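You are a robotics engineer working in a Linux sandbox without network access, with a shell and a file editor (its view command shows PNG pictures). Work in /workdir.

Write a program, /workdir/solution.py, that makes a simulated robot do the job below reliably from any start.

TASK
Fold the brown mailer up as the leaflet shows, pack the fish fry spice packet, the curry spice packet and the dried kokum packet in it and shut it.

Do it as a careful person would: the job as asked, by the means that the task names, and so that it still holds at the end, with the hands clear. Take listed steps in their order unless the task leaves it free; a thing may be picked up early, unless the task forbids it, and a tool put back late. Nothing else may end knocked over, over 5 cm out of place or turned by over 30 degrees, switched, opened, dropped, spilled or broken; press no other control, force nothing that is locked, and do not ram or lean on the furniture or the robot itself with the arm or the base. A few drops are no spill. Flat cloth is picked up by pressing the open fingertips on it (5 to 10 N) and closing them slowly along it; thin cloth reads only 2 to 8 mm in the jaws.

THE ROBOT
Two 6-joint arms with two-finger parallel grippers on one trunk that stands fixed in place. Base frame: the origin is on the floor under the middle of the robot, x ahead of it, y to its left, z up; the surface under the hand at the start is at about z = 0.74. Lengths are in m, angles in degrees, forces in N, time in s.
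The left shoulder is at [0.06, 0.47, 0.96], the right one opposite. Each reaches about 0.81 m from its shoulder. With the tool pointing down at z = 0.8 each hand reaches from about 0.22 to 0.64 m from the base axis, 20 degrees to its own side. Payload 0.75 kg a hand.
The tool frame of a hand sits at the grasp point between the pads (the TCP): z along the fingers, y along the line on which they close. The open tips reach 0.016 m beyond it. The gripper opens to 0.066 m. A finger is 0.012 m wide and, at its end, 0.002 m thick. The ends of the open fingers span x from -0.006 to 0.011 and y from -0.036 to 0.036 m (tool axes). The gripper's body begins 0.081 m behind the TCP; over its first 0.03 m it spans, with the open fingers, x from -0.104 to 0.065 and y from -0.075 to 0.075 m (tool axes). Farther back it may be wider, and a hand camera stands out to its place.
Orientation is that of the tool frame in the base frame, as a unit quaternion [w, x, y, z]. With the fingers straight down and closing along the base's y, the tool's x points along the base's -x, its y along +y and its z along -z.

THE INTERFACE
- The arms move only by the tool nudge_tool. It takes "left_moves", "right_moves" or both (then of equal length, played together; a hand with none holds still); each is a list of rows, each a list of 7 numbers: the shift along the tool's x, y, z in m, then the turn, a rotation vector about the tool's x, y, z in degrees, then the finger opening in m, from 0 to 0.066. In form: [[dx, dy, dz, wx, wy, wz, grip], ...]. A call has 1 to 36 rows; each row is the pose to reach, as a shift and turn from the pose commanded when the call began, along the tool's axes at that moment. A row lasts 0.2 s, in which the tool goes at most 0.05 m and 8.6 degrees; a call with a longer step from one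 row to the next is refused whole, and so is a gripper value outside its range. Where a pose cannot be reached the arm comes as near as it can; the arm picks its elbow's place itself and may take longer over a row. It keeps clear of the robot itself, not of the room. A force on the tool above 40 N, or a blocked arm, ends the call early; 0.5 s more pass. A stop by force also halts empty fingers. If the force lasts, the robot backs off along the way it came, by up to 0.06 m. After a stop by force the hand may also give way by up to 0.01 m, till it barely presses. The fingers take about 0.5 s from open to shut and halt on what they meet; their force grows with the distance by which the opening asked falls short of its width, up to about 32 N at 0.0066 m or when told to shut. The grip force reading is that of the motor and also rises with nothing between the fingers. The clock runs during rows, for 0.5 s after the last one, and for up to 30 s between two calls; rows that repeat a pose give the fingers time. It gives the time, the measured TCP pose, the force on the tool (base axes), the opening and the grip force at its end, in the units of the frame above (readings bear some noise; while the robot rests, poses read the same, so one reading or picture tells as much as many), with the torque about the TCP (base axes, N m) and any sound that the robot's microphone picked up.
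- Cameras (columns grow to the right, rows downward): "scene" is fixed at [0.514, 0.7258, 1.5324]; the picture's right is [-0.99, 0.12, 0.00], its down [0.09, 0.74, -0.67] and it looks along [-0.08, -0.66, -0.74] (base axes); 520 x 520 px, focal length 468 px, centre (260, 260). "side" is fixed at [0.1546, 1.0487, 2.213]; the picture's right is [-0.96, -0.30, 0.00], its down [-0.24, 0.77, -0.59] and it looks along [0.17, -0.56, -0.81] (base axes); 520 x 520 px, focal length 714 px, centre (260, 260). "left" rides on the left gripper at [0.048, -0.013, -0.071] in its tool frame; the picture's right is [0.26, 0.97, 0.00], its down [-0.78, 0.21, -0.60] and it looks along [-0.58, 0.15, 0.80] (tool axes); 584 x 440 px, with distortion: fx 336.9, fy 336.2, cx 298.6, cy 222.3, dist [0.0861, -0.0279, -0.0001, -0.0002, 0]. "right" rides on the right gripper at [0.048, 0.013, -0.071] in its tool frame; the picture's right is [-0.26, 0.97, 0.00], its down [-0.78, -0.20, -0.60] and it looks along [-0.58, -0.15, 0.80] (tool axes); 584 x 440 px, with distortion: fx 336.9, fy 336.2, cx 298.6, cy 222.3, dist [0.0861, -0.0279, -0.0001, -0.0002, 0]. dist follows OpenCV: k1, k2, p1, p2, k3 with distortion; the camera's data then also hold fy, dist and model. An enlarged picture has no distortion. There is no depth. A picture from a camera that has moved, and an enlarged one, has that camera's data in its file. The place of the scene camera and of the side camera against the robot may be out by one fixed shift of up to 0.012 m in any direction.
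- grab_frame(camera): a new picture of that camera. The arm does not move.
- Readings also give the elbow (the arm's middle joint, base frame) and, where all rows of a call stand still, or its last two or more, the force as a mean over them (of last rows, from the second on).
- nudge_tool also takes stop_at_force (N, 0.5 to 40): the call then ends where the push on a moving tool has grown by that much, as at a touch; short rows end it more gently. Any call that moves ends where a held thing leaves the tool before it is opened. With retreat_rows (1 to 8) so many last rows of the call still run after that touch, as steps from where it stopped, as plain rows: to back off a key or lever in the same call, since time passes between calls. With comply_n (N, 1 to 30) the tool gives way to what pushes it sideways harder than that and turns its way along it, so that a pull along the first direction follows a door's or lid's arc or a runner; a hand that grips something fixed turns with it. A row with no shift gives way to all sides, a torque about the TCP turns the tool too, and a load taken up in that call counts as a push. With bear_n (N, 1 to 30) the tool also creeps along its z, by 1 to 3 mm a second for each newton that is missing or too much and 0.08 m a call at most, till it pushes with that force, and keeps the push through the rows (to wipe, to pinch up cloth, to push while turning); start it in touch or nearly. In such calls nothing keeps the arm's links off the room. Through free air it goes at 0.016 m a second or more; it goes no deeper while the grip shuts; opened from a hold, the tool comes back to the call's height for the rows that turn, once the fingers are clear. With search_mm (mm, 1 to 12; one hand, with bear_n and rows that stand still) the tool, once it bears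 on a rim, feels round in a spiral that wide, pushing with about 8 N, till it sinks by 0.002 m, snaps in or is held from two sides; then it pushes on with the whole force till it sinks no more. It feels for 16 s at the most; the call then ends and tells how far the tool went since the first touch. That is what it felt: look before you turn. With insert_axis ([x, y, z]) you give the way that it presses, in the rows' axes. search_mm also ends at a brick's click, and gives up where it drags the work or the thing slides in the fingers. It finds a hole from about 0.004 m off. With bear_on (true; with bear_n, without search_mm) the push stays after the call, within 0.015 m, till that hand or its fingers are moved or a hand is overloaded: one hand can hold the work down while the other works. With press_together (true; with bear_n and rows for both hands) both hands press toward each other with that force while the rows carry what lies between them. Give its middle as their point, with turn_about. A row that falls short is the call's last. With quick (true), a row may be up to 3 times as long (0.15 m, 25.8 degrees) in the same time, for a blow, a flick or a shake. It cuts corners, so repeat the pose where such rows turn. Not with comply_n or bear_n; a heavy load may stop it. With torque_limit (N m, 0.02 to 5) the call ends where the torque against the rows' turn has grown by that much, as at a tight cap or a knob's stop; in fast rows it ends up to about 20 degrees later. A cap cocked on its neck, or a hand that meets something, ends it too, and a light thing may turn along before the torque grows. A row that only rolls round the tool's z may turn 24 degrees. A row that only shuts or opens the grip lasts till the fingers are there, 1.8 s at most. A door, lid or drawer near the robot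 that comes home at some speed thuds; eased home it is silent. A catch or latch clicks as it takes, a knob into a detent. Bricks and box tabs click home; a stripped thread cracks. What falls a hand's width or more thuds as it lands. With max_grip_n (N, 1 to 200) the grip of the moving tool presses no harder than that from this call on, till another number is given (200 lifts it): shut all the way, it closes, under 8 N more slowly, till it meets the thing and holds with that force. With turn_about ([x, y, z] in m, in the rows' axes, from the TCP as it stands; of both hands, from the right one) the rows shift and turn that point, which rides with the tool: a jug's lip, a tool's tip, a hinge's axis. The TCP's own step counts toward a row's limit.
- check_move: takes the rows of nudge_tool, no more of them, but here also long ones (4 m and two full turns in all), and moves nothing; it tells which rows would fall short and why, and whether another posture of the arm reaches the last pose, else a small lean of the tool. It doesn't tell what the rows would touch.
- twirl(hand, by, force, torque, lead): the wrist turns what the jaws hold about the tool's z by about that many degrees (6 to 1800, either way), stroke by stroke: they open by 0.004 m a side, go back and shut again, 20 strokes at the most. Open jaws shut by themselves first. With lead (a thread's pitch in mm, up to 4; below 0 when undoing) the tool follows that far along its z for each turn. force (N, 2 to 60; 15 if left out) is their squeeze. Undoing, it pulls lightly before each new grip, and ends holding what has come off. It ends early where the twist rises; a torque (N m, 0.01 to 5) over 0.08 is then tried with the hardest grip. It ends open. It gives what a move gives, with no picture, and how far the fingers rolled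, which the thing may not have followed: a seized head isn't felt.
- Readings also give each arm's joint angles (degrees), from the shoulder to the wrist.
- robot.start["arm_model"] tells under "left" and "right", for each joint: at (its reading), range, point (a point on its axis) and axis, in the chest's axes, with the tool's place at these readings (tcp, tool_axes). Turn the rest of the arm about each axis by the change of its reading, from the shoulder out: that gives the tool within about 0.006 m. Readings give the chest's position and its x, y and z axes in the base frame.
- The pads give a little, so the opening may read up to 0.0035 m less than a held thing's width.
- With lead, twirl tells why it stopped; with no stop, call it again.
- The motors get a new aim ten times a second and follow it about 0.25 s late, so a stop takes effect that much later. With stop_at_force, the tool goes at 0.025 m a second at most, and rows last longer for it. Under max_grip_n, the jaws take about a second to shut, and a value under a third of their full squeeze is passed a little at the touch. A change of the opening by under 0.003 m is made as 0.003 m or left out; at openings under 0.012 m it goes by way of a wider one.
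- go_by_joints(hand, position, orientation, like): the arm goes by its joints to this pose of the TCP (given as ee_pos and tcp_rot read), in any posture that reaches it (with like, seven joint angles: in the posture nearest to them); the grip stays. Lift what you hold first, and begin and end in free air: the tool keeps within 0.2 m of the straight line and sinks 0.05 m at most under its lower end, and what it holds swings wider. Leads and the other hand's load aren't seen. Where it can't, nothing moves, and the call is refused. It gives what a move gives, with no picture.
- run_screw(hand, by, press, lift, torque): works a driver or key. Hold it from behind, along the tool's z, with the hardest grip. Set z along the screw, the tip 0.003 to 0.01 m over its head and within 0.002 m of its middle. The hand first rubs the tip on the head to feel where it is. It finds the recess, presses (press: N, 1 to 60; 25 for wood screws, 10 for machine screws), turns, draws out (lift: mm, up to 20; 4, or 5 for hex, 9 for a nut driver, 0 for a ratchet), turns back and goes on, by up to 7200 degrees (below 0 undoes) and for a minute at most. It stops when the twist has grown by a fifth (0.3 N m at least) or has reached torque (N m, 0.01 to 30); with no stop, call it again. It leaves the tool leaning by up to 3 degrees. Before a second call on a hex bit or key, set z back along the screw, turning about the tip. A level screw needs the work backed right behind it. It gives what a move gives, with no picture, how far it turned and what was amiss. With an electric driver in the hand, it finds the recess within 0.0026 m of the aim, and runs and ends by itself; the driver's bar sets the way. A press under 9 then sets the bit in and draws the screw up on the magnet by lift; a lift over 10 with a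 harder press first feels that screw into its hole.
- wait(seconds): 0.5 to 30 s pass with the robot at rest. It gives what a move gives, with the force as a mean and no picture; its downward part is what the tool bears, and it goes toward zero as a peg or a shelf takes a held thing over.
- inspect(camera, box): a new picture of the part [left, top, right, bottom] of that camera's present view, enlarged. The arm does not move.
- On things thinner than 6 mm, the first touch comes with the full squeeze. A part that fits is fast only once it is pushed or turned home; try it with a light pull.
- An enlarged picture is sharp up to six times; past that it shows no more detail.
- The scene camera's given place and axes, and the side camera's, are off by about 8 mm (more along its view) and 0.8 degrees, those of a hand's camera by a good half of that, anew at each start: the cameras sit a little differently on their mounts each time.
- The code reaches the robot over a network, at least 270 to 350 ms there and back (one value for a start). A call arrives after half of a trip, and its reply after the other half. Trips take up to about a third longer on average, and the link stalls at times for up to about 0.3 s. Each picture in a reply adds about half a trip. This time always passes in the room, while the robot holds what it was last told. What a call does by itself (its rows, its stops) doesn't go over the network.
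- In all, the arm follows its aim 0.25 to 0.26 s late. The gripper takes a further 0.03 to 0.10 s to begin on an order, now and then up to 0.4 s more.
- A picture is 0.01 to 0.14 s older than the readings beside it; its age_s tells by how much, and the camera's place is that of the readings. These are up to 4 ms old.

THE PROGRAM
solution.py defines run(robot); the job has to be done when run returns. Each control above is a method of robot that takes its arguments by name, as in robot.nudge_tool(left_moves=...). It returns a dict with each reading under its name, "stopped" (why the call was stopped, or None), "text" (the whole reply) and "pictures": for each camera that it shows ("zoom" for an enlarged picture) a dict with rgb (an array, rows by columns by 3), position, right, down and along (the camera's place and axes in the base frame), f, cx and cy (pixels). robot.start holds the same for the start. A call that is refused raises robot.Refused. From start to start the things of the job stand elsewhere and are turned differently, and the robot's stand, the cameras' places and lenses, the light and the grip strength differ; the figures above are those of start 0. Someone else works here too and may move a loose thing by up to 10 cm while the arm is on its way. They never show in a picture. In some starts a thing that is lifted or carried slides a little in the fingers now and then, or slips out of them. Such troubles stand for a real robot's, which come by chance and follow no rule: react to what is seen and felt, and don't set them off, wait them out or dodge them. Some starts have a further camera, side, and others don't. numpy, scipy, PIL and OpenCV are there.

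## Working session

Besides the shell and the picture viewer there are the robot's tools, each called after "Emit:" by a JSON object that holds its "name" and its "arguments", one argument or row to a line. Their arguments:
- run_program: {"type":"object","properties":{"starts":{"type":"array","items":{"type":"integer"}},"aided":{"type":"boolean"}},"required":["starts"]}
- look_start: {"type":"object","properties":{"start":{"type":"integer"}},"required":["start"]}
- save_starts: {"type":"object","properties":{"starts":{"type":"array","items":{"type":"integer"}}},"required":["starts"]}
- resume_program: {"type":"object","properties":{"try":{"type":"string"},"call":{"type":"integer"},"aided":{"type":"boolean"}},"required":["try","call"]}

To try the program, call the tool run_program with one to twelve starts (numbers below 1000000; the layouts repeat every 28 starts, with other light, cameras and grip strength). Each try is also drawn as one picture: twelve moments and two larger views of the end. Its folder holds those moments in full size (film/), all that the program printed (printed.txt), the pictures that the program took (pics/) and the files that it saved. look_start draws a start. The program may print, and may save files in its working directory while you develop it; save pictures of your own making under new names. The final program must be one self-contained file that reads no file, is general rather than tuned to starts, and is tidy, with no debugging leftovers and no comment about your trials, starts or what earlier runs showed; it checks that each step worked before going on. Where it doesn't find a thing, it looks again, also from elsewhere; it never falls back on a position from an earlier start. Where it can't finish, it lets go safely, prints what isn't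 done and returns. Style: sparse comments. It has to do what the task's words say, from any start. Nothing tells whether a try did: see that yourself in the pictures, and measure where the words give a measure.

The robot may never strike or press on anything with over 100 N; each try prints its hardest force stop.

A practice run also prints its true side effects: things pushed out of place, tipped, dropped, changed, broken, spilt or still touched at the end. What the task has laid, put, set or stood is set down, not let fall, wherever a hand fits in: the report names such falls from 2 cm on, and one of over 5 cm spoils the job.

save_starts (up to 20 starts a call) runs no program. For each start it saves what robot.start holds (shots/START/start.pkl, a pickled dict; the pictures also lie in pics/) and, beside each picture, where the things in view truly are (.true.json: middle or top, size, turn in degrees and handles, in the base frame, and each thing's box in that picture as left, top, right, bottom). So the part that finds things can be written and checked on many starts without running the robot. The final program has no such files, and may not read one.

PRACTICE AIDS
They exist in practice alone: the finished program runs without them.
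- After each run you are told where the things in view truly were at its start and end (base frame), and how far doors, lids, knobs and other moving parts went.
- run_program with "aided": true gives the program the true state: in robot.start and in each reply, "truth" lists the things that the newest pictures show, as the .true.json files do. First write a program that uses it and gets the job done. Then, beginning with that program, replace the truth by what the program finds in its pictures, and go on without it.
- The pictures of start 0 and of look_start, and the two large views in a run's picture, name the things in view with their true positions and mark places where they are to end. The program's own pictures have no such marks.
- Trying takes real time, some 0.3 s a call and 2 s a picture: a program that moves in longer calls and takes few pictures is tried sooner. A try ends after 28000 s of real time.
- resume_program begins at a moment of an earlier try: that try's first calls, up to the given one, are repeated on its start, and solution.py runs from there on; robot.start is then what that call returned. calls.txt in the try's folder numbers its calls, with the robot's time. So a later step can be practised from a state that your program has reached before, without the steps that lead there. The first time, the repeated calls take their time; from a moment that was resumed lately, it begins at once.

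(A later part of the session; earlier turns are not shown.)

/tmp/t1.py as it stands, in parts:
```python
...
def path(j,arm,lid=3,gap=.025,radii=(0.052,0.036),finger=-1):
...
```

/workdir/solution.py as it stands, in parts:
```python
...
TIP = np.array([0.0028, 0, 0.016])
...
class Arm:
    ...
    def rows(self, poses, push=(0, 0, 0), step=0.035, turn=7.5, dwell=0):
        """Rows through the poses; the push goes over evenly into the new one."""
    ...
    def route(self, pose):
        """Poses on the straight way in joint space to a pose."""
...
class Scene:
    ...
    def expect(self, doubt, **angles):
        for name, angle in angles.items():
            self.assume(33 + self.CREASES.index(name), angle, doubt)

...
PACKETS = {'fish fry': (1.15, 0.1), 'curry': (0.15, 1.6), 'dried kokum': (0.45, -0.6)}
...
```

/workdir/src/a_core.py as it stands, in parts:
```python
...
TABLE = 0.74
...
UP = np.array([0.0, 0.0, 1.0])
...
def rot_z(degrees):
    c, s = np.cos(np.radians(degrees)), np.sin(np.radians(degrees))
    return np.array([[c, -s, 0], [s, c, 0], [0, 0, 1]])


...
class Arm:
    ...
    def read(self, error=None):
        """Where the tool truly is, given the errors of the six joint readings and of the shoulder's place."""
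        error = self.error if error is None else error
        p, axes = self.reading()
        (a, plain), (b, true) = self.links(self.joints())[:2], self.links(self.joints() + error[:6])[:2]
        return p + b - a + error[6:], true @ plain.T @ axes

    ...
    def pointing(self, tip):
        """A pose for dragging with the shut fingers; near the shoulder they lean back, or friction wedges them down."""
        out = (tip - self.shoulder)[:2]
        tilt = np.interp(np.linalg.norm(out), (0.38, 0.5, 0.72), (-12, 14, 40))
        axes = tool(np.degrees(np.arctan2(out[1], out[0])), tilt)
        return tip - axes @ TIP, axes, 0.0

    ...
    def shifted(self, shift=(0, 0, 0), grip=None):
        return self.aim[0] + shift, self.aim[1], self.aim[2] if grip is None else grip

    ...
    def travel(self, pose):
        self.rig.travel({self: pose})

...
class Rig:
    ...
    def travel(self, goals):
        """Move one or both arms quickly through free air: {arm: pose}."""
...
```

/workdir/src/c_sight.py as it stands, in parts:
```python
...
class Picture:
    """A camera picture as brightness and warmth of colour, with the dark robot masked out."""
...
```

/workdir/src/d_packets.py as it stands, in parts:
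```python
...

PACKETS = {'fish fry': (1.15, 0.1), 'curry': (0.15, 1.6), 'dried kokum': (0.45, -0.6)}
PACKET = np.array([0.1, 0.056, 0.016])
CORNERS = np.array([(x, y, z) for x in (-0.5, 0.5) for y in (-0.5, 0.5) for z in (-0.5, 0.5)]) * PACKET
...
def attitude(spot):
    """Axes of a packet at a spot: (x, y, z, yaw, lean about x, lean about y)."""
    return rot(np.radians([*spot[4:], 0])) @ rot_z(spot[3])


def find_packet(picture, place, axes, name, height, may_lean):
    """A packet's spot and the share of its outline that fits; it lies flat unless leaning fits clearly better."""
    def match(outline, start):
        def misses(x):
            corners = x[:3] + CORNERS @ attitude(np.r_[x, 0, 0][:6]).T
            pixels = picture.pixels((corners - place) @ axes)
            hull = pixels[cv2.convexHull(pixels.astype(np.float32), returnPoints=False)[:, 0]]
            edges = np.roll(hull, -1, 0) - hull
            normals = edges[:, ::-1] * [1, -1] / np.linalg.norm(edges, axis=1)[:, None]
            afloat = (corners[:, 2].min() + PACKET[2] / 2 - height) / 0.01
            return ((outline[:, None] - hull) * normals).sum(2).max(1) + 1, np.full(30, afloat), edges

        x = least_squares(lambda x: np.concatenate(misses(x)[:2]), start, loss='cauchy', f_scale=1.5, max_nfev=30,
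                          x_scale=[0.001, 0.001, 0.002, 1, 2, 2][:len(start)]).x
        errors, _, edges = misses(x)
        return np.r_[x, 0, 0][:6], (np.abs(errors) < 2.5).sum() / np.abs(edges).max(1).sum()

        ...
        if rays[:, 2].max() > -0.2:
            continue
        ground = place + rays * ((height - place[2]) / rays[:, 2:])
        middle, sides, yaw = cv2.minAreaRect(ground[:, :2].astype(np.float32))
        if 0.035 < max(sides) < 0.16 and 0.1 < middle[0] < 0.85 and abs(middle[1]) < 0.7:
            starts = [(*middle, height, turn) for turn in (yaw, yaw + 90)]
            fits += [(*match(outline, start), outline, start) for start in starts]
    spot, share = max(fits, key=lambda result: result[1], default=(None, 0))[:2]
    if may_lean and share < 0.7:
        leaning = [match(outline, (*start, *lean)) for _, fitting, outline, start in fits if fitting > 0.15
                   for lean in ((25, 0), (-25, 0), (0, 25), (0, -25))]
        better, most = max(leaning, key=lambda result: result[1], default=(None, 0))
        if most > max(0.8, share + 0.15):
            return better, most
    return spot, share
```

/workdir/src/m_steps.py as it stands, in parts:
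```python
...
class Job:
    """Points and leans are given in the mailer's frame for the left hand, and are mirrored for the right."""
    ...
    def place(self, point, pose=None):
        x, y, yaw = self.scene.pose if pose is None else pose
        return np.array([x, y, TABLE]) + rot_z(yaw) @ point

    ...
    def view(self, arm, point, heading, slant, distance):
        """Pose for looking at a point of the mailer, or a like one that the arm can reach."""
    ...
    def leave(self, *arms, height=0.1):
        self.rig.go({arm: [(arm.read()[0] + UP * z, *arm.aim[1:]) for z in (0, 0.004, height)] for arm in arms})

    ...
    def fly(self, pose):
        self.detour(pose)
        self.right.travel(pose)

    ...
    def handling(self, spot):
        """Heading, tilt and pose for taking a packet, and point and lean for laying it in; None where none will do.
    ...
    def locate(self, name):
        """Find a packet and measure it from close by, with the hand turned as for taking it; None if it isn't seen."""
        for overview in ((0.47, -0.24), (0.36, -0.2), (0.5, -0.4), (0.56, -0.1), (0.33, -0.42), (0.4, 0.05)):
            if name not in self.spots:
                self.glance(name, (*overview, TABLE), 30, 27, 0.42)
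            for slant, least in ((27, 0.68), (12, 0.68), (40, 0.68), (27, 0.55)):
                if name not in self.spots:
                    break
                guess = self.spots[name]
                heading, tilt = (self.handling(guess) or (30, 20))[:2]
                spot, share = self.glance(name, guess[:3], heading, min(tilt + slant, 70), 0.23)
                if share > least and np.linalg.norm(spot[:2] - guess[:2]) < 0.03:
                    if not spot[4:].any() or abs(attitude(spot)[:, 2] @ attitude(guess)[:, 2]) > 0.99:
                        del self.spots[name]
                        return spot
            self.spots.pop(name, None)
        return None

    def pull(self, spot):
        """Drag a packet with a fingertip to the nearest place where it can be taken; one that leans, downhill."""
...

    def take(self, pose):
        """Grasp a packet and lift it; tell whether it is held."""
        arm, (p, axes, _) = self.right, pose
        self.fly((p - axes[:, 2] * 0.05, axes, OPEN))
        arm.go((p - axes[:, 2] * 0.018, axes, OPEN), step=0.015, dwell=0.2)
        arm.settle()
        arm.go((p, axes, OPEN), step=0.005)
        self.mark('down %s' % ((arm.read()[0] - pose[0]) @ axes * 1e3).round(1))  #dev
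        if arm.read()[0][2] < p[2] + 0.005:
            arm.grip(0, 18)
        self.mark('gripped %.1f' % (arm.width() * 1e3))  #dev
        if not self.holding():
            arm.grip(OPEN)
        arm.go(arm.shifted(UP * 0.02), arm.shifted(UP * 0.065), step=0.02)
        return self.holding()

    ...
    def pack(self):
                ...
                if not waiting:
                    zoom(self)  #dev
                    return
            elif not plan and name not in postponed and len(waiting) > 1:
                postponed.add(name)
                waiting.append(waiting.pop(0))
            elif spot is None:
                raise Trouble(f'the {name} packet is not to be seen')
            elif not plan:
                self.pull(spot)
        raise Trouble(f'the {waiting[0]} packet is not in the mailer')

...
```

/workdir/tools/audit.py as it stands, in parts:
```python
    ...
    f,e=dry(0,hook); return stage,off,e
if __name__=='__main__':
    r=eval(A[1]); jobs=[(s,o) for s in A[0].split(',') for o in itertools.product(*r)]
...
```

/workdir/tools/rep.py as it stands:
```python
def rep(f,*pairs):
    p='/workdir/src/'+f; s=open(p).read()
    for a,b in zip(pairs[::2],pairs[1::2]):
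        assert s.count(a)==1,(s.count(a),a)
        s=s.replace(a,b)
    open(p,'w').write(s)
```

View /workdir/m202.png

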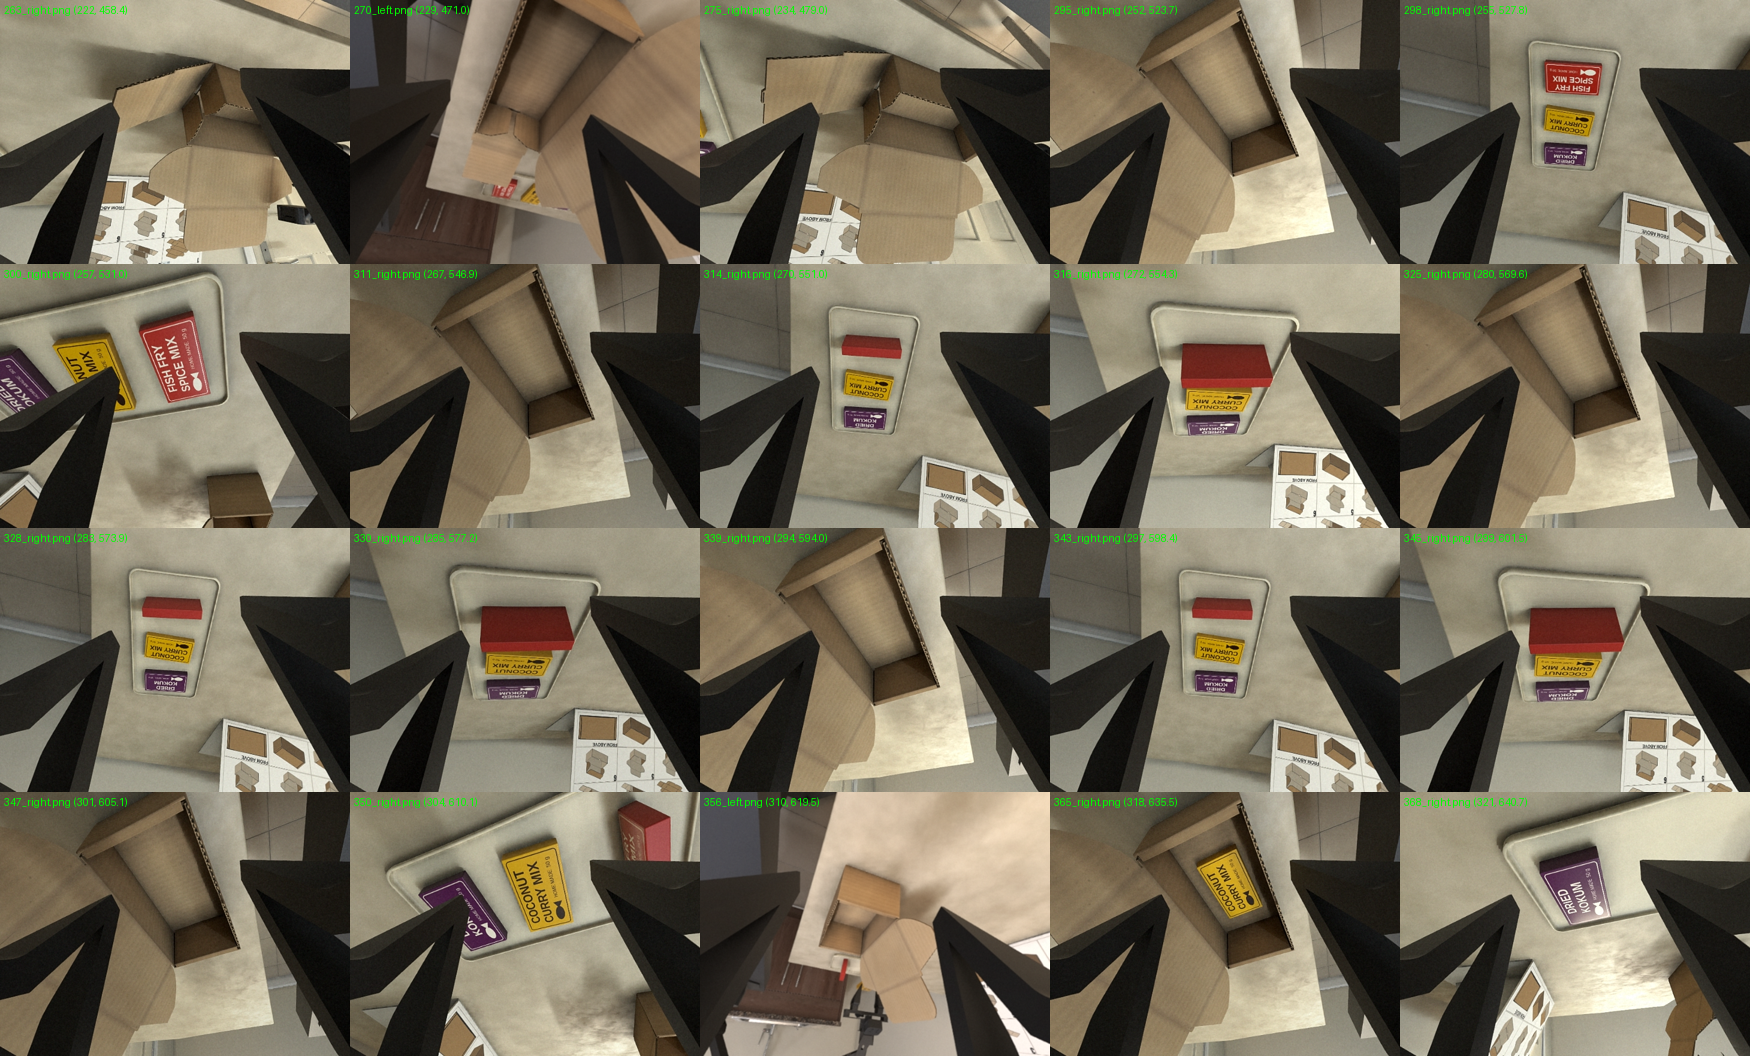

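```bash
cd /workdir && grep -n "class Picture" -A48 solution.py | head -75; grep -n "def snap" -A16 solution.py; grep -n "def packet(self" -A12 solution.py; cat mk.sh; cat src/z_dev.py | head -150
```

```text
375:class Picture:
376-    """A camera picture as brightness and warmth of colour, with the dark robot masked out."""
377-
378-    def __init__(self, shot):
379-        self.rgb = shot['rgb']
380-        self.place = np.array(shot['position'], float)
381-        self.axes = np.column_stack([shot['right'], shot['down'], shot['along']])
382-        self.focal = np.array([shot['f'], shot.get('fy', shot['f'])])
383-        self.centre = np.array([shot['cx'], shot['cy']]) - 0.5
384-        self.bend = shot.get('dist', (0, 0))[:2]
385-        self.logs = np.log(cv2.GaussianBlur(self.rgb.astype(np.float32), (0, 0), 0.7) + 4)
386-        self.light = self.logs.mean(2)
387-        self.warm = self.logs[..., 0] - self.logs[..., 2]
388-        tint = np.maximum(0, cv2.GaussianBlur(self.warm, (0, 0), 2) - np.percentile(self.warm, 20) - 0.05)
389-        dark = (self.light + 3 * tint < np.percentile(self.light, 75) - 0.9).astype(np.uint8)
390-        dark = cv2.morphologyEx(dark, cv2.MORPH_OPEN, np.ones((7, 7)))
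391-        self.free = 1 - cv2.dilate(dark, np.ones((9, 9))).astype(np.float32)
392-
393-    def pixels(self, points):
394-        """Where points given in the camera's axes appear."""
395-        flat = points[..., :2] / np.maximum(points[..., 2:], 1e-3)
396-        square = np.minimum((flat ** 2).sum(-1, keepdims=True), 1.5)
397-        return flat * (1 + self.bend[0] * square + self.bend[1] * square ** 2) * self.focal + self.centre
398-
399-    def hide(self, points):
400-        """Mask out a solid whose corners are given in the camera's axes."""
401-        hull = cv2.convexHull(self.pixels(points).round().astype(np.int32))
402-        cv2.fillConvexPoly(self.free, hull, 0)
403-        cv2.polylines(self.free, [hull], True, 0, 7)
404-
405-    def sample(self, layer, pixels):
406-        flat = pixels.reshape(len(pixels), -1, 2).astype(np.float32)
407-        values = cv2.remap(layer, flat[..., 0], flat[..., 1], cv2.INTER_LINEAR)
408-        return values.reshape(pixels.shape[:-1] + layer.shape[2:])
409-
410-    def across(self, ends, normals, offsets, *layers):
411-        """Mean profiles of the layers across line pieces."""
412-        line = ends[:, :1] + (ends[:, 1:] - ends[:, :1]) * np.linspace(0, 1, 9)[:, None]
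413-        grid = line[:, :, None] + (offsets[..., None] * normals[:, None])[:, None]
414-        return [self.sample(layer, grid).mean(1) for layer in layers]
415-
416-
417-def drop(profiles, width):
418-    """Height of a downward step at each place of the profiles."""
419-    return -2.5 * width * gaussian_filter1d(profiles, width, axis=1, order=1)
420-
421-
422-def dip(profiles, width):
423-    return 2.8 * width ** 2 * gaussian_filter1d(profiles, width, axis=1, order=2)
682:    def snap(self, arm):
683-        """Take a picture with the fingers open; the first ones also show how the camera sits on the hand."""
684-        picture = Picture(self.rig.robot.grab_frame(camera=arm.name)['pictures'][arm.name])
685-        on_tool, in_room = self.camera(arm, picture)
686-
687-        def seen(x, points):
688-            place, axes = on_tool(x)
689-            return (points - place) @ axes
690-
691-        if arm not in self.mounted:
692-            x, cov, score = fit(picture, finger_shape(picture, seen), self.x, self.cov)
693-            if score > 25:
694-                self.x, self.cov = x, cov
695-                self.mounted.add(arm)
696-        for side in (1, -1):
697-            picture.hide(seen(self.x, np.array([finger_edge(side, front, outer, back) for front in (True, False)
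698-                                                for outer in (True, False) for back in (0, 0.055)])))
702:    def packet(self, name, height, may_lean=False):
703-        """Fit a packet to the latest picture."""
704-        picture, in_room = self.latest
705-        return find_packet(picture, *in_room(self.x), name, height, may_lean)
706-
707-    def loosen(self):
708-        """Allow for the mailer having shifted and its raised panels having settled."""
709-        raised = [name not in self.locked and on(self.angles, name, *np.mean(PANELS[name][3], 0))[2] > 0.004
710-                  for name in self.CREASES]
711-        self.cov += np.diag(np.r_[np.zeros(30), 0.003, 0.003, 1, 3 * np.array(raised)]) ** 2
712-
713-    def look(self, arm, shift=0.11, turn=28, trust=0, **guesses):
714-        """Fit the mailer to a new picture from this hand, and tell whether it was made out.
#!/usr/bin/env python3
# ./mk.sh [stop=STAGE] [from=RUNPREFIX:CHECKPOINT[:STAGE]]
import sys,glob,pickle,base64,ast
if sys.argv[1:]==['final']:
    import re
    s=''.join(l for f in sorted(glob.glob('/workdir/src/[a-x]*.py')) for l in open(f) if not l.rstrip().endswith('#dev'))
    s=re.sub(r'\n\n\n(    def )',r'\n\n\1',s); ast.parse(s)
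    assert not re.search(r'\b(note|say|zoom|mark|BEFORE|SHOTS|terr)\b|self\.m\(',s),re.findall(r'.*\b(?:note|say|zoom|mark|BEFORE|SHOTS|terr)\b.*',s)
    open('/workdir/solution.py','w').write(s); print(s.count('\n'),'lines'); sys.exit()
o=dict(a.split('=',1) for a in sys.argv[1:]); s=''.join(open(f).read() for f in sorted(glob.glob('/workdir/src/*.py'))); R=None
if 'from' in o:
    r,c,*st=o['from'].split(':'); d=sorted(glob.glob(f'/workdir/runs/{r}*'))[-1]; b=pickle.load(open(d+'/check.pkl','rb'))[c]; R=((st or [c])[0],base64.b64encode(b).decode()); print('resume',d.split('/')[-1],'call',pickle.loads(b)['n'])
s+=f'TRIES={o.get("tries",2)}\nSTOP={o.get("stop")!r}\nRESUME={R!r}\nGRAFT={o.get("graft")!r}\n'; ast.parse(s); open('/workdir/solution.py','w').write(s)
import pickle, sys, traceback, base64
np.set_printoptions(precision=4,suppress=True,linewidth=200)
LOG=open('log.txt','w'); NOTE=open('notes.txt','w'); SHOTS=[]; CALLS=[]; T={}; SEEN=[]; BEFORE=[]; CHECK={}
SHORT={'front wall':'front','back wall':'back','lid':'lid','tuck flap':'tuck'}
for _s in('left','right'): SHORT.update({f'{_s} {a}':_s[0]+b for a,b in(('front ear','fe'),('back ear','be'),('outer wall','out'),('wall top','top'),('inner wall','in'),('lid wing','wing'))})
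KNOWN={'stopped','text','clock','chest position','chest axes','pictures','truth','stops so far'}
VARIANT=0
def say(*a): print(*a,file=LOG,flush=True)
def note(*a): say('##',*a); print(*a,file=NOTE,flush=True)
def absorb(r):
    if r.get('truth'): SEEN[:]=[]
    for t in r.get('truth') or []:
        n=t['name'].replace('brown mailer ',''); n=SHORT.get(n,n); T[n]=t; SEEN.append(n)
def tangles(): return ' '.join('%s=%.0f'%(n,T[n]['now']) for n in sorted(SEEN) if abs(T[n].get('now',0))>1.5)
def tframe():
    m=T['brown mailer']; return np.array([*m['centre'][:2],TABLE]),(m['yaw']+90+90)%180-90
def tbox(): return '%.0f %.0f %.0f %.0f/%.0f'%(*(np.array(T['brown mailer']['centre'])-[0,0,.7415])*1e3,tframe()[1],T['brown mailer'].get('tilt',0)) if 'brown mailer' in SEEN else ''
def tfind(k): return next((t for n,t in T.items() if n.startswith(k) and n in SEEN),None)
def terr(k,x):
    t=tfind(k); return '?' if t is None else '%.0f %.0f %.0f %.0f'%(*(x[:3]-t['centre'])*1e3,(x[3]-t['yaw']+90)%180-90)
def tpack(k):
    t=tfind(k)
    if t is None or 'brown mailer' not in T: return ''
    c,y=tframe(); return 'in box %s yaw %.0f tilt %.0f'%((rot_z(-y)@(t['centre']-c)*1e3).round(),(t['yaw']-y)%180,t['tilt'])
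class Spy:
    def __init__(s,robot): s.r=robot; s.start=robot.start; s.Refused=robot.Refused; s.last=robot.start; absorb(robot.start)
    def __getattr__(s,name):
        def call(**k):
            r=getattr(s.r,name)(**k); absorb(r); d={a:b for a,b in r.items() if a not in('pictures','text')}; d['call']=(name,k); CALLS.append(d)
            if 'left_ee_pos' in r: s.last=d
            for p in r.get('pictures',{}).values(): SHOTS.append(dict(cam=k.get('camera'),box=k.get('box'),pic=p,r={a:b for a,b in s.last.items() if a!='pictures'},n=len(CALLS),T={n:T[n] for n in SEEN}))
            return r
        return call
def _log(s,arms):
    r=s.state
    for a in arms: say(len(CALLS),'%.0fs'%r['clock'],a.name[0],(a.read()[0]*1e3).round().astype(int),((a.read()[0]-a.aim[0])*1e3).round().astype(int),'F',a.force().round().astype(int),'w%.1f'%(a.width()*1e3),r['stopped'] or '',*[f'{k}: {v}' for k,v in r.items() if k not in KNOWN and not k.startswith(('left','right'))],'|',tbox(),tangles())
    for k,v in r.items():
        if 'out of reach' in k: note(len(CALLS),'REACH',k[:5],v[:150])
Rig.log=_log
def _mark(s,tag,cam=None):
    if cam: s.rig.robot.grab_frame(camera=cam)
    note(len(CALLS),tag,'|',tbox(),tangles())
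Job.mark=_mark
def _report(s,arm):
    d=(s.pose-[*tframe()[0][:2],tframe()[1]])*[1e3,1e3,1] if 'brown mailer' in SEEN else s.pose*[1e3,1e3,1]; sd=np.sqrt(np.diag(s.cov))[33:]
    A=[f"{n}={a:.0f}"+(f"({T[n]['now']:.0f})" if n in SEEN else '')+('?'*int(e>3)) for (n,a),e in zip(s.angles.items(),sd) if abs(a)>2.5 or n in SEEN and abs(T[n]['now'])>2.5]
    note(len(CALLS),'look',arm.name[0],'/'.join(map(str,s.scores)),'%.0f %.0f %.1f'%tuple(d),*A)
Scene.report=_report
def zoom(job,cam='side',size=.22):
    P=job.pics; cam=cam if cam in P else 'scene'; c=P[cam]; d=job.place([0,0,.06])-c['position']; z=d@c['along']; u=c['f']*(d@c['right'])/z+c['cx']; v=c['f']*(d@c['down'])/z+c['cy']; w=min(250,c['f']*size/z)
    u=np.clip(u,w,520-w); v=np.clip(v,w,520-w); job.rig.robot.inspect(camera=cam,box=[int(u-w),int(v-w),int(u+w),int(v+w)])
def _plain(o): return {k:v for k,v in vars(o).items() if k not in('rig','scene','left','right','picture','mounted','robot','latest')}
def checkpoint(j,name):
    st={k:v for k,v in j.rig.state.items() if k not in('pictures','text','truth','arm_model')}
    CHECK[name]=pickle.dumps(dict(n=len(CALLS),job=_plain(j),scene=_plain(j.scene),left=_plain(j.left),right=_plain(j.right),state=st,mounted=[a.name for a in j.scene.mounted]))
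    pickle.dump(CHECK,open('check.pkl','wb')); note(len(CALLS),'%.0fs'%st['clock'],'>>',name)
WANT=dict(back_wall=dict(back=62),front_wall=dict(front=55),left_ears=dict(lfe=75,lbe=75),left_side=dict(lout=75),left_latch=dict(ltop=70,back=85),
          right_ears=dict(rfe=75,rbe=75),right_flap=dict(rout=8),right_side=dict(rout=75),right_latch=dict(rtop=70),fold_tuck=dict(tuck=50),left_wing=dict(lwing=85),right_wing=dict(rwing=85),shut=dict(lid=85,tuck=80))
def run(robot):
    try:
        spy=Spy(robot); skip=None; troubles=0
        if RESUME:
            c=pickle.loads(base64.b64decode(RESUME[1])); spy.start=spy.last=c['state']; j=Job(spy); skip=RESUME[0]; CALLS.extend([None]*c['n'])
            for o,k in((j,'job'),(j.scene,'scene'),(j.left,'left'),(j.right,'right')): vars(o).update(c[k])
            j.scene.mounted={getattr(j,h) for h in c['mounted']}
            if GRAFT:
                j.rig.state=spy.last=robot.start
                for a in (j.left,j.right):
                    w=a.width(); a.reset(0.0 if w<.012 else min(OPEN,w)); cc,yy=tframe(); note('tip',a.name,(rot_z(-yy)@(a.tip()-cc)*1e3).round(),'F',a.force().round(),'w',w)
                note('truth',tbox(),tangles()); print(open('notes.txt').read()); exec(GRAFT)
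        else: j=Job(spy); j.pics={k:{a:b for a,b in p.items() if a!='rgb'} for k,p in robot.start['pictures'].items()}
        for task,steps in Job.TASKS.items():
            again=''
            while True:
                try:
                    if again and task!='find the mailer': checkpoint(j,'trouble'+again); j.take_stock()
                    for f in steps:
                        if skip and f.__name__!=skip: continue
                        skip=None
                        checkpoint(j,f.__name__+again)
                        if f.__name__==STOP: return
                        f(j)
                        bad=[(n,T[n]['now']) for n,lo in WANT.get(f.__name__,{}).items() if n in SEEN and T[n]['now']<lo]
                        if bad: note('BAD',bad); zoom(j)
                        if j.rig.state['clock']>1500: raise Exception('too long')
                    break
                except Trouble as e:
                    note('TROUBLE',str(e)[:200],[(f.name,f.lineno) for f in traceback.extract_tb(e.__traceback__)][1:]); print('TROUBLE',e); zoom(j)
                    troubles+=1; again=str(troubles)
                    if troubles>TRIES: raise
        j.withdraw(); checkpoint(j,'end'); j.rig.robot.grab_frame(camera='scene'); note('END',tbox(),tangles())
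    except Exception as e:
        note('FAILED',repr(e)[:200],[(f.name,f.lineno) for f in traceback.extract_tb(e.__traceback__)][1:]); print('FAILED',repr(e)[:100])
    finally: pickle.dump(SHOTS,open('shots.pkl','wb')); pickle.dump(CALLS,open('log.pkl','wb')); pickle.dump(BEFORE,open('before.pkl','wb'))
```

```bash
cd /workdir && cp -r src old/src_105 && python3 - <<'E'
exec(open('/workdir/tools/rep.py').read())
rep('d_packets.py',
'''it lies flat unless leaning fits clearly better."""
    def match(outline, start):
        def misses(x):
            corners = x[:3] + CORNERS @ attitude(np.r_[x, 0, 0][:6]).T
''','''it lies flat unless another way fits clearly better."""
    def match(outline, start, roll=0):
        def spot_at(x):
            return np.r_[x, roll * rot_z(x[3])[:2, 0]][:6]

        def misses(x):
            corners = x[:3] + CORNERS @ attitude(spot_at(x)).T
''',
"return np.r_[x, 0, 0][:6], (np.abs","return spot_at(x), (np.abs")
E
cat > t_stand.py <<'E'
import sys,glob,json,os,time
import numpy as np
from PIL import Image
src=''.join(l for f in sorted(glob.glob('/workdir/src/[a-x]*.py')) for l in open(f) if not l.rstrip().endswith('#dev'))
src=src.replace("    if may_lean and share < 0.7:\n        leaning","""    global EXTRA
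    EXTRA=max([match(outline, (*(start[:3] + (place - start[:3]) * 0.02 / (place[2] - height)), start[3]), 90) for _, fitting, outline, start in fits],key=lambda r:r[1],default=(None,0)),(spot,share)
    if may_lean and share < 0.7:
        leaning""")
exec(src)
def go(f,name):
    d=json.load(open(f[:-3]+'json')); d['rgb']=np.array(Image.open(f).convert('RGB')); p=Picture(d)
    t=time.time(); s,sh=find_packet(p,p.place,p.axes,name,TABLE+0.012,True)
    r=lambda s: None if s is None else np.r_[s[:3]*1e3,s[3:]].round().astype(int).tolist()
    return f"{f[5:]} flat {r(EXTRA[1][0])} {EXTRA[1][1]:.2f} stand {r(EXTRA[0][0])} {EXTRA[0][1]:.2f} -> {r(s)} {sh:.2f} {time.time()-t:.1f}s"
if __name__=='__main__':
    for n in (298,300,314,316,328,330,343,345,387,389,400,402,414,416,1164,1167):
        print(go(f'runs/105_start202/pics/{n}_right.png','fish fry'))
E
OMP_NUM_THREADS=1 python3 t_stand.py; nproc
```

```text
105_start202/pics/298_right.png flat [449, -258, 753, 109, 0, 0] 0.95 stand [447, -260, 773, 109, -29, 85] 0.48 -> [449, -258, 753, 109, 0, 0] 0.95 0.2s
105_start202/pics/300_right.png flat [431, -270, 743, 110, 0, 0] 0.94 stand [421, -315, 854, 110, -30, 85] 0.37 -> [431, -270, 743, 110, 0, 0] 0.94 0.2s
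105_start202/pics/314_right.png flat [464, -253, 757, 109, 0, 0] 0.42 stand [447, -258, 769, 109, -29, 85] 0.94 -> [445, -259, 774, 106, -27, 83] 0.94 0.6s
105_start202/pics/316_right.png flat [421, -256, 787, 113, 0, 0] 0.69 stand [434, -253, 772, 113, -35, 83] 0.90 -> [421, -256, 787, 113, 0, 0] 0.69 0.7s
105_start202/pics/328_right.png flat [462, -253, 757, 110, 0, 0] 0.43 stand [446, -259, 769, 110, -30, 85] 0.94 -> [395, -264, 881, 27, -21, 56] 0.85 0.5s
105_start202/pics/330_right.png flat [423, -254, 784, 113, 0, 0] 0.70 stand [432, -253, 772, 114, -36, 82] 0.89 -> [423, -254, 784, 113, 0, 0] 0.70 0.3s
105_start202/pics/343_right.png flat [463, -253, 756, 110, 0, 0] 0.43 stand [445, -259, 769, 110, -31, 84] 0.94 -> [393, -264, 882, 27, -21, 56] 0.83 0.6s
105_start202/pics/345_right.png flat [419, -257, 787, 114, 0, 0] 0.70 stand [432, -253, 772, 114, -37, 82] 0.87 -> [419, -257, 787, 114, 0, 0] 0.70 0.7s
105_start202/pics/387_right.png flat [461, -253, 757, 111, 0, 0] 0.42 stand [444, -259, 769, 110, -31, 84] 0.95 -> [396, -275, 884, 12, 105, -281] 0.89 0.5s
105_start202/pics/389_right.png flat [422, -255, 783, 114, 0, 0] 0.70 stand [432, -253, 772, 114, -37, 82] 0.87 -> [422, -255, 783, 114, 0, 0] 0.70 0.2s
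105_start202/pics/400_right.png flat [456, -255, 757, 110, 0, 0] 0.42 stand [439, -261, 768, 109, -30, 85] 0.94 -> [385, -274, 884, 16, 96, -274] 0.91 0.6s
105_start202/pics/402_right.png flat [414, -257, 787, 113, 0, 0] 0.69 stand [427, -254, 772, 113, -36, 83] 0.88 -> [414, -257, 787, 113, 0, 0] 0.69 0.8s
105_start202/pics/414_right.png flat [456, -255, 755, 109, 0, 0] 0.42 stand [437, -261, 768, 109, -30, 85] 0.95 -> [390, -272, 884, 15, -21, 58] 0.87 0.6s
105_start202/pics/416_right.png flat [413, -256, 785, 113, 0, 0] 0.69 stand [424, -254, 771, 113, -36, 83] 0.86 -> [421, -256, 774, 113, 32, -89] 0.97 0.8s
105_start202/pics/1164_right.png flat [419, -258, 755, 106, 0, 0] 0.39 stand [401, -262, 765, 106, -25, 86] 0.94 -> [401, -262, 767, 105, -24, 82] 0.94 0.6s
105_start202/pics/1167_right.png flat [378, -249, 784, 109, 0, 0] 0.73 stand [395, -247, 766, 110, -30, 85] 0.82 -> [378, -249, 784, 109, 0, 0] 0.73 0.3s
2
```

```bash
cd /workdir && python3 - <<'E'
exec(open('/workdir/tools/rep.py').read())
rep('d_packets.py',
'''    if may_lean and share < 0.7:
        leaning''','''    if may_lean and share < 0.8:
        nearer = 0.02 / (place[2] - height)
        standing = [match(outline, (*(start[:3] + nearer * (place - start[:3])), start[3]), 90)
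                    for _, fitting, outline, start in fits if fitting > 0.15]
        better, most = max(standing, key=lambda result: result[1], default=(None, 0))
        if most > max(0.8, share + 0.08) and abs(better[2] - height - 0.02) < 0.012:
            return better, most
    if may_lean and share < 0.7:
        leaning''')
rep('m_steps.py',
'''    def take(self, pose):
''','''    def topple(self, spot):
        """Push a packet that stands on its edge over, to a side where it can be taken."""
        def drawback(way):
            flat = np.r_[spot[:2] + 0.036 * way[:2], TABLE + 0.012, spot[3], 0, 0]
            return self.handling(flat) is None, np.linalg.norm(flat[:2] - self.OVERVIEWS[0])

        arm, across = self.right, rot_z(spot[3])[:, 1]
        way = min((across, -across), key=drawback)
        p, axes, grip = arm.pointing(np.r_[spot[:2], TABLE + 0.045] - 0.035 * way)
        arm.travel(self.view(arm, *self.SIDE_VIEW))
        self.fly((p + UP * 0.06, axes, grip))
        arm.go((p, axes, grip), step=0.015, dwell=0.2)
        arm.go(arm.shifted(0.052 * way), step=0.006, dwell=0.4)
        self.leave(arm)

    def take(self, pose):
''',
'''        for overview in ((0.47, -0.24), (0.36, -0.2), (0.5, -0.4), (0.56, -0.1), (0.33, -0.42), (0.4, 0.05)):
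''','''        for overview in self.OVERVIEWS:
''',
'''            elif not plan:
                self.pull(spot)
''','''            elif abs(attitude(spot)[2, 2]) < 0.2:
                self.topple(spot)
            elif not plan:
                self.pull(spot)
''')
E
grep -n "SIDE_VIEW =\|FLOOR_VIEW =\|LID_VIEW =\|HOME =" -B1 -A1 src/*.py; grep -n "def leave" -A3 src/m_steps.py; ls -d runs/*_start* | awk -F/ '{print $2}' | cut -d_ -f1 | sort -n | uniq | tail -5
```

```text
src/m_steps.py-8-    WORK = np.array([0.385, 0.235, -4])
src/m_steps.py:9:    HOME = np.array([0.33, 0.11, 2])
src/m_steps.py:10:    LID_VIEW = (-0.02, 0.005, 0.065), -60, 65, 0.31
src/m_steps.py:11:    FLOOR_VIEW = (0, 0, 0.03), -80, 35, 0.27
src/m_steps.py:12:    SIDE_VIEW = (0, 0.2, 0.03), -60, 30, 0.3
src/m_steps.py-13-
93:    def leave(self, *arms, height=0.1):
94-        self.rig.go({arm: [(arm.read()[0] + UP * z, *arm.aim[1:]) for z in (0, 0.004, height)] for arm in arms})
95-
96-    def step_aside(self):
101
102
103
104
105
```

```bash
cd /workdir && python3 - <<'E'
exec(open('/workdir/tools/rep.py').read())
rep('m_steps.py','''    SIDE_VIEW = (0, 0.2, 0.03), -60, 30, 0.3
''','''    SIDE_VIEW = (0, 0.2, 0.03), -60, 30, 0.3
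    OVERVIEWS = (0.47, -0.24), (0.36, -0.2), (0.5, -0.4), (0.56, -0.1), (0.33, -0.42), (0.4, 0.05)
''')
E
./mk.sh final; diff old/final_104.py solution.py; awk 'length>120' solution.py | wc -l
cat > t_stand2.py <<'E'
import sys,glob,json,os,time,pickle
import numpy as np
from PIL import Image
exec(open('/workdir/solution.py').read())
def go(f,name):
    d=json.load(open(f[:-3]+'json')); d['rgb']=np.array(Image.open(f).convert('RGB')); p=Picture(d)
    return find_packet(p,p.place,p.axes,name,TABLE+0.012,True)
r=lambda s: None if s is None else np.r_[s[:3]*1e3,s[3:]].round().astype(int).tolist()
if sys.argv[1]=='a':
    for n in (298,300,314,316,328,330,345,387,389,416,1164,1167):
        s,sh=go(f'runs/105_start202/pics/{n}_right.png','fish fry'); print(n,r(s),round(sh,2))
    st=pickle.load(open(sorted(glob.glob('shots/*/start.pkl'))[0],'rb'))
    class R:
        start=st; Refused=KeyError
    j=Job(R()); j.scene.x[30:33]=[0.329,0.113,3]; j.packed[:]=['a','b']
    j.scene.expect(1,**{n:90 for n in j.scene.angles if n not in('lid','tuck','lwing','rwing')},lid=-29)
    j.rig.play=lambda *a,**k:None; j.rig.travel=lambda goals:[a.rows(a.route(p),step=0.09,turn=22) for a,p in goals.items()]
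    j.leave=lambda *a:None
    for x,y,yaw in((0.43,-0.26,100),(0.38,-0.267,100),(0.6,-0.3,40),(0.32,-0.2,10),(0.62,-0.24,90),(0.3,-0.27,80),(0.42,-0.08,10)):
        spot=np.r_[x,y,0.772,yaw,90*rot_z(yaw)[:2,0]]
        try: j.topple(spot); print(x,y,yaw,'tip ends',(j.right.aim[0]+j.right.aim[1]@TIP-spot[:3]).round(3),abs(attitude(spot)[2,2]).round(2))
        except Trouble as e: print(x,y,yaw,e)
else:
    t=time.time(); n=0; low=0
    for d in sorted(glob.glob('runs/10[45]_start*')):
        if '202' in d: continue
        for f in sorted(glob.glob(d+'/pics/*_right.png'))[1:]:
            c=json.load(open(f[:-3]+'json')); hit=np.array(c['position'])+np.array(c['along'])*(0.75-c['position'][2])/c['along'][2]
            if int(os.path.basename(f).split('_')[0])<200 or hit[1]>-0.05 or time.time()-t>75: continue
            for name in PACKETS:
                s,sh=go(f,name); n+=1; low+=0.15<sh<0.8
                if s is not None and abs(attitude(s)[2,2])<0.2: print(f,name,r(s),round(sh,2))
    print(n,low,d)
E
export OMP_NUM_THREADS=1; (python3 t_stand2.py b > b.txt 2>&1 &) ; python3 t_stand2.py a; sleep 62; cat b.txt
```

```text
1770 lines
782,783c782,786
<     """A packet's spot and the share of its outline that fits; it lies flat unless leaning fits clearly better."""
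<     def match(outline, start):
---
>     """A packet's spot and the share of its outline that fits; it lies flat unless another way fits clearly better."""
>     def match(outline, start, roll=0):
>         def spot_at(x):
>             return np.r_[x, roll * rot_z(x[3])[:2, 0]][:6]
> 
785c788
<             corners = x[:3] + CORNERS @ attitude(np.r_[x, 0, 0][:6]).T
---
>             corners = x[:3] + CORNERS @ attitude(spot_at(x)).T
796c799
<         return np.r_[x, 0, 0][:6], (np.abs(errors) < 2.5).sum() / np.abs(edges).max(1).sum()
---
>         return spot_at(x), (np.abs(errors) < 2.5).sum() / np.abs(edges).max(1).sum()
811a815,821
>     if may_lean and share < 0.8:
>         nearer = 0.02 / (place[2] - height)
>         standing = [match(outline, (*(start[:3] + nearer * (place - start[:3])), start[3]), 90)
>                     for _, fitting, outline, start in fits if fitting > 0.15]
>         better, most = max(standing, key=lambda result: result[1], default=(None, 0))
>         if most > max(0.8, share + 0.08) and abs(better[2] - height - 0.02) < 0.012:
>             return better, most
830a841
>     OVERVIEWS = (0.47, -0.24), (0.36, -0.2), (0.5, -0.4), (0.56, -0.1), (0.33, -0.42), (0.4, 0.05)
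1470c1481
<         for overview in ((0.47, -0.24), (0.36, -0.2), (0.5, -0.4), (0.56, -0.1), (0.33, -0.42), (0.4, 0.05)):
---
>         for overview in self.OVERVIEWS:
1503a1515,1529
>     def topple(self, spot):
>         """Push a packet that stands on its edge over, to a side where it can be taken."""
>         def drawback(way):
>             flat = np.r_[spot[:2] + 0.036 * way[:2], TABLE + 0.012, spot[3], 0, 0]
>             return self.handling(flat) is None, np.linalg.norm(flat[:2] - self.OVERVIEWS[0])
> 
>         arm, across = self.right, rot_z(spot[3])[:, 1]
>         way = min((across, -across), key=drawback)
>         p, axes, grip = arm.pointing(np.r_[spot[:2], TABLE + 0.045] - 0.035 * way)
>         arm.travel(self.view(arm, *self.SIDE_VIEW))
>         self.fly((p + UP * 0.06, axes, grip))
>         arm.go((p, axes, grip), step=0.015, dwell=0.2)
>         arm.go(arm.shifted(0.052 * way), step=0.006, dwell=0.4)
>         self.leave(arm)
> 
1579a1606,1607
>             elif abs(attitude(spot)[2, 2]) < 0.2:
>                 self.topple(spot)
0
298 [449, -258, 753, 109, 0, 0] 0.95
300 [431, -270, 743, 110, 0, 0] 0.94
314 [447, -258, 769, 109, -29, 85] 0.94
316 [434, -253, 772, 113, -35, 83] 0.9
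328 [446, -259, 769, 110, -30, 85] 0.94
330 [432, -253, 772, 114, -36, 82] 0.89
345 [432, -253, 772, 114, -37, 82] 0.87
387 [444, -259, 769, 110, -31, 84] 0.95
389 [432, -253, 772, 114, -37, 82] 0.87
416 [424, -254, 771, 113, -36, 83] 0.86
1164 [401, -262, 765, 106, -25, 86] 0.94
1167 [395, -247, 766, 110, -30, 85] 0.82
0.43 -0.26 100 tip ends [0.017 0.003 0.013] 0.0
0.38 -0.267 100 tip ends [0.017 0.003 0.013] 0.0
0.6 -0.3 40 tip ends [-0.011  0.013  0.013] 0.0
0.32 -0.2 10 tip ends [ 0.003 -0.017  0.013] 0.0
0.62 -0.24 90 tip ends [-0.017  0.     0.013] 0.0
0.3 -0.27 80 tip ends [ 0.017 -0.003  0.013] 0.0
0.42 -0.08 10 tip ends [ 0.003 -0.017  0.013] 0.0
309 71 runs/105_start208
```

```bash
cd /workdir && cp solution.py old/final_106.py && cp -r src old/src_106
```

```text
(no output)
```

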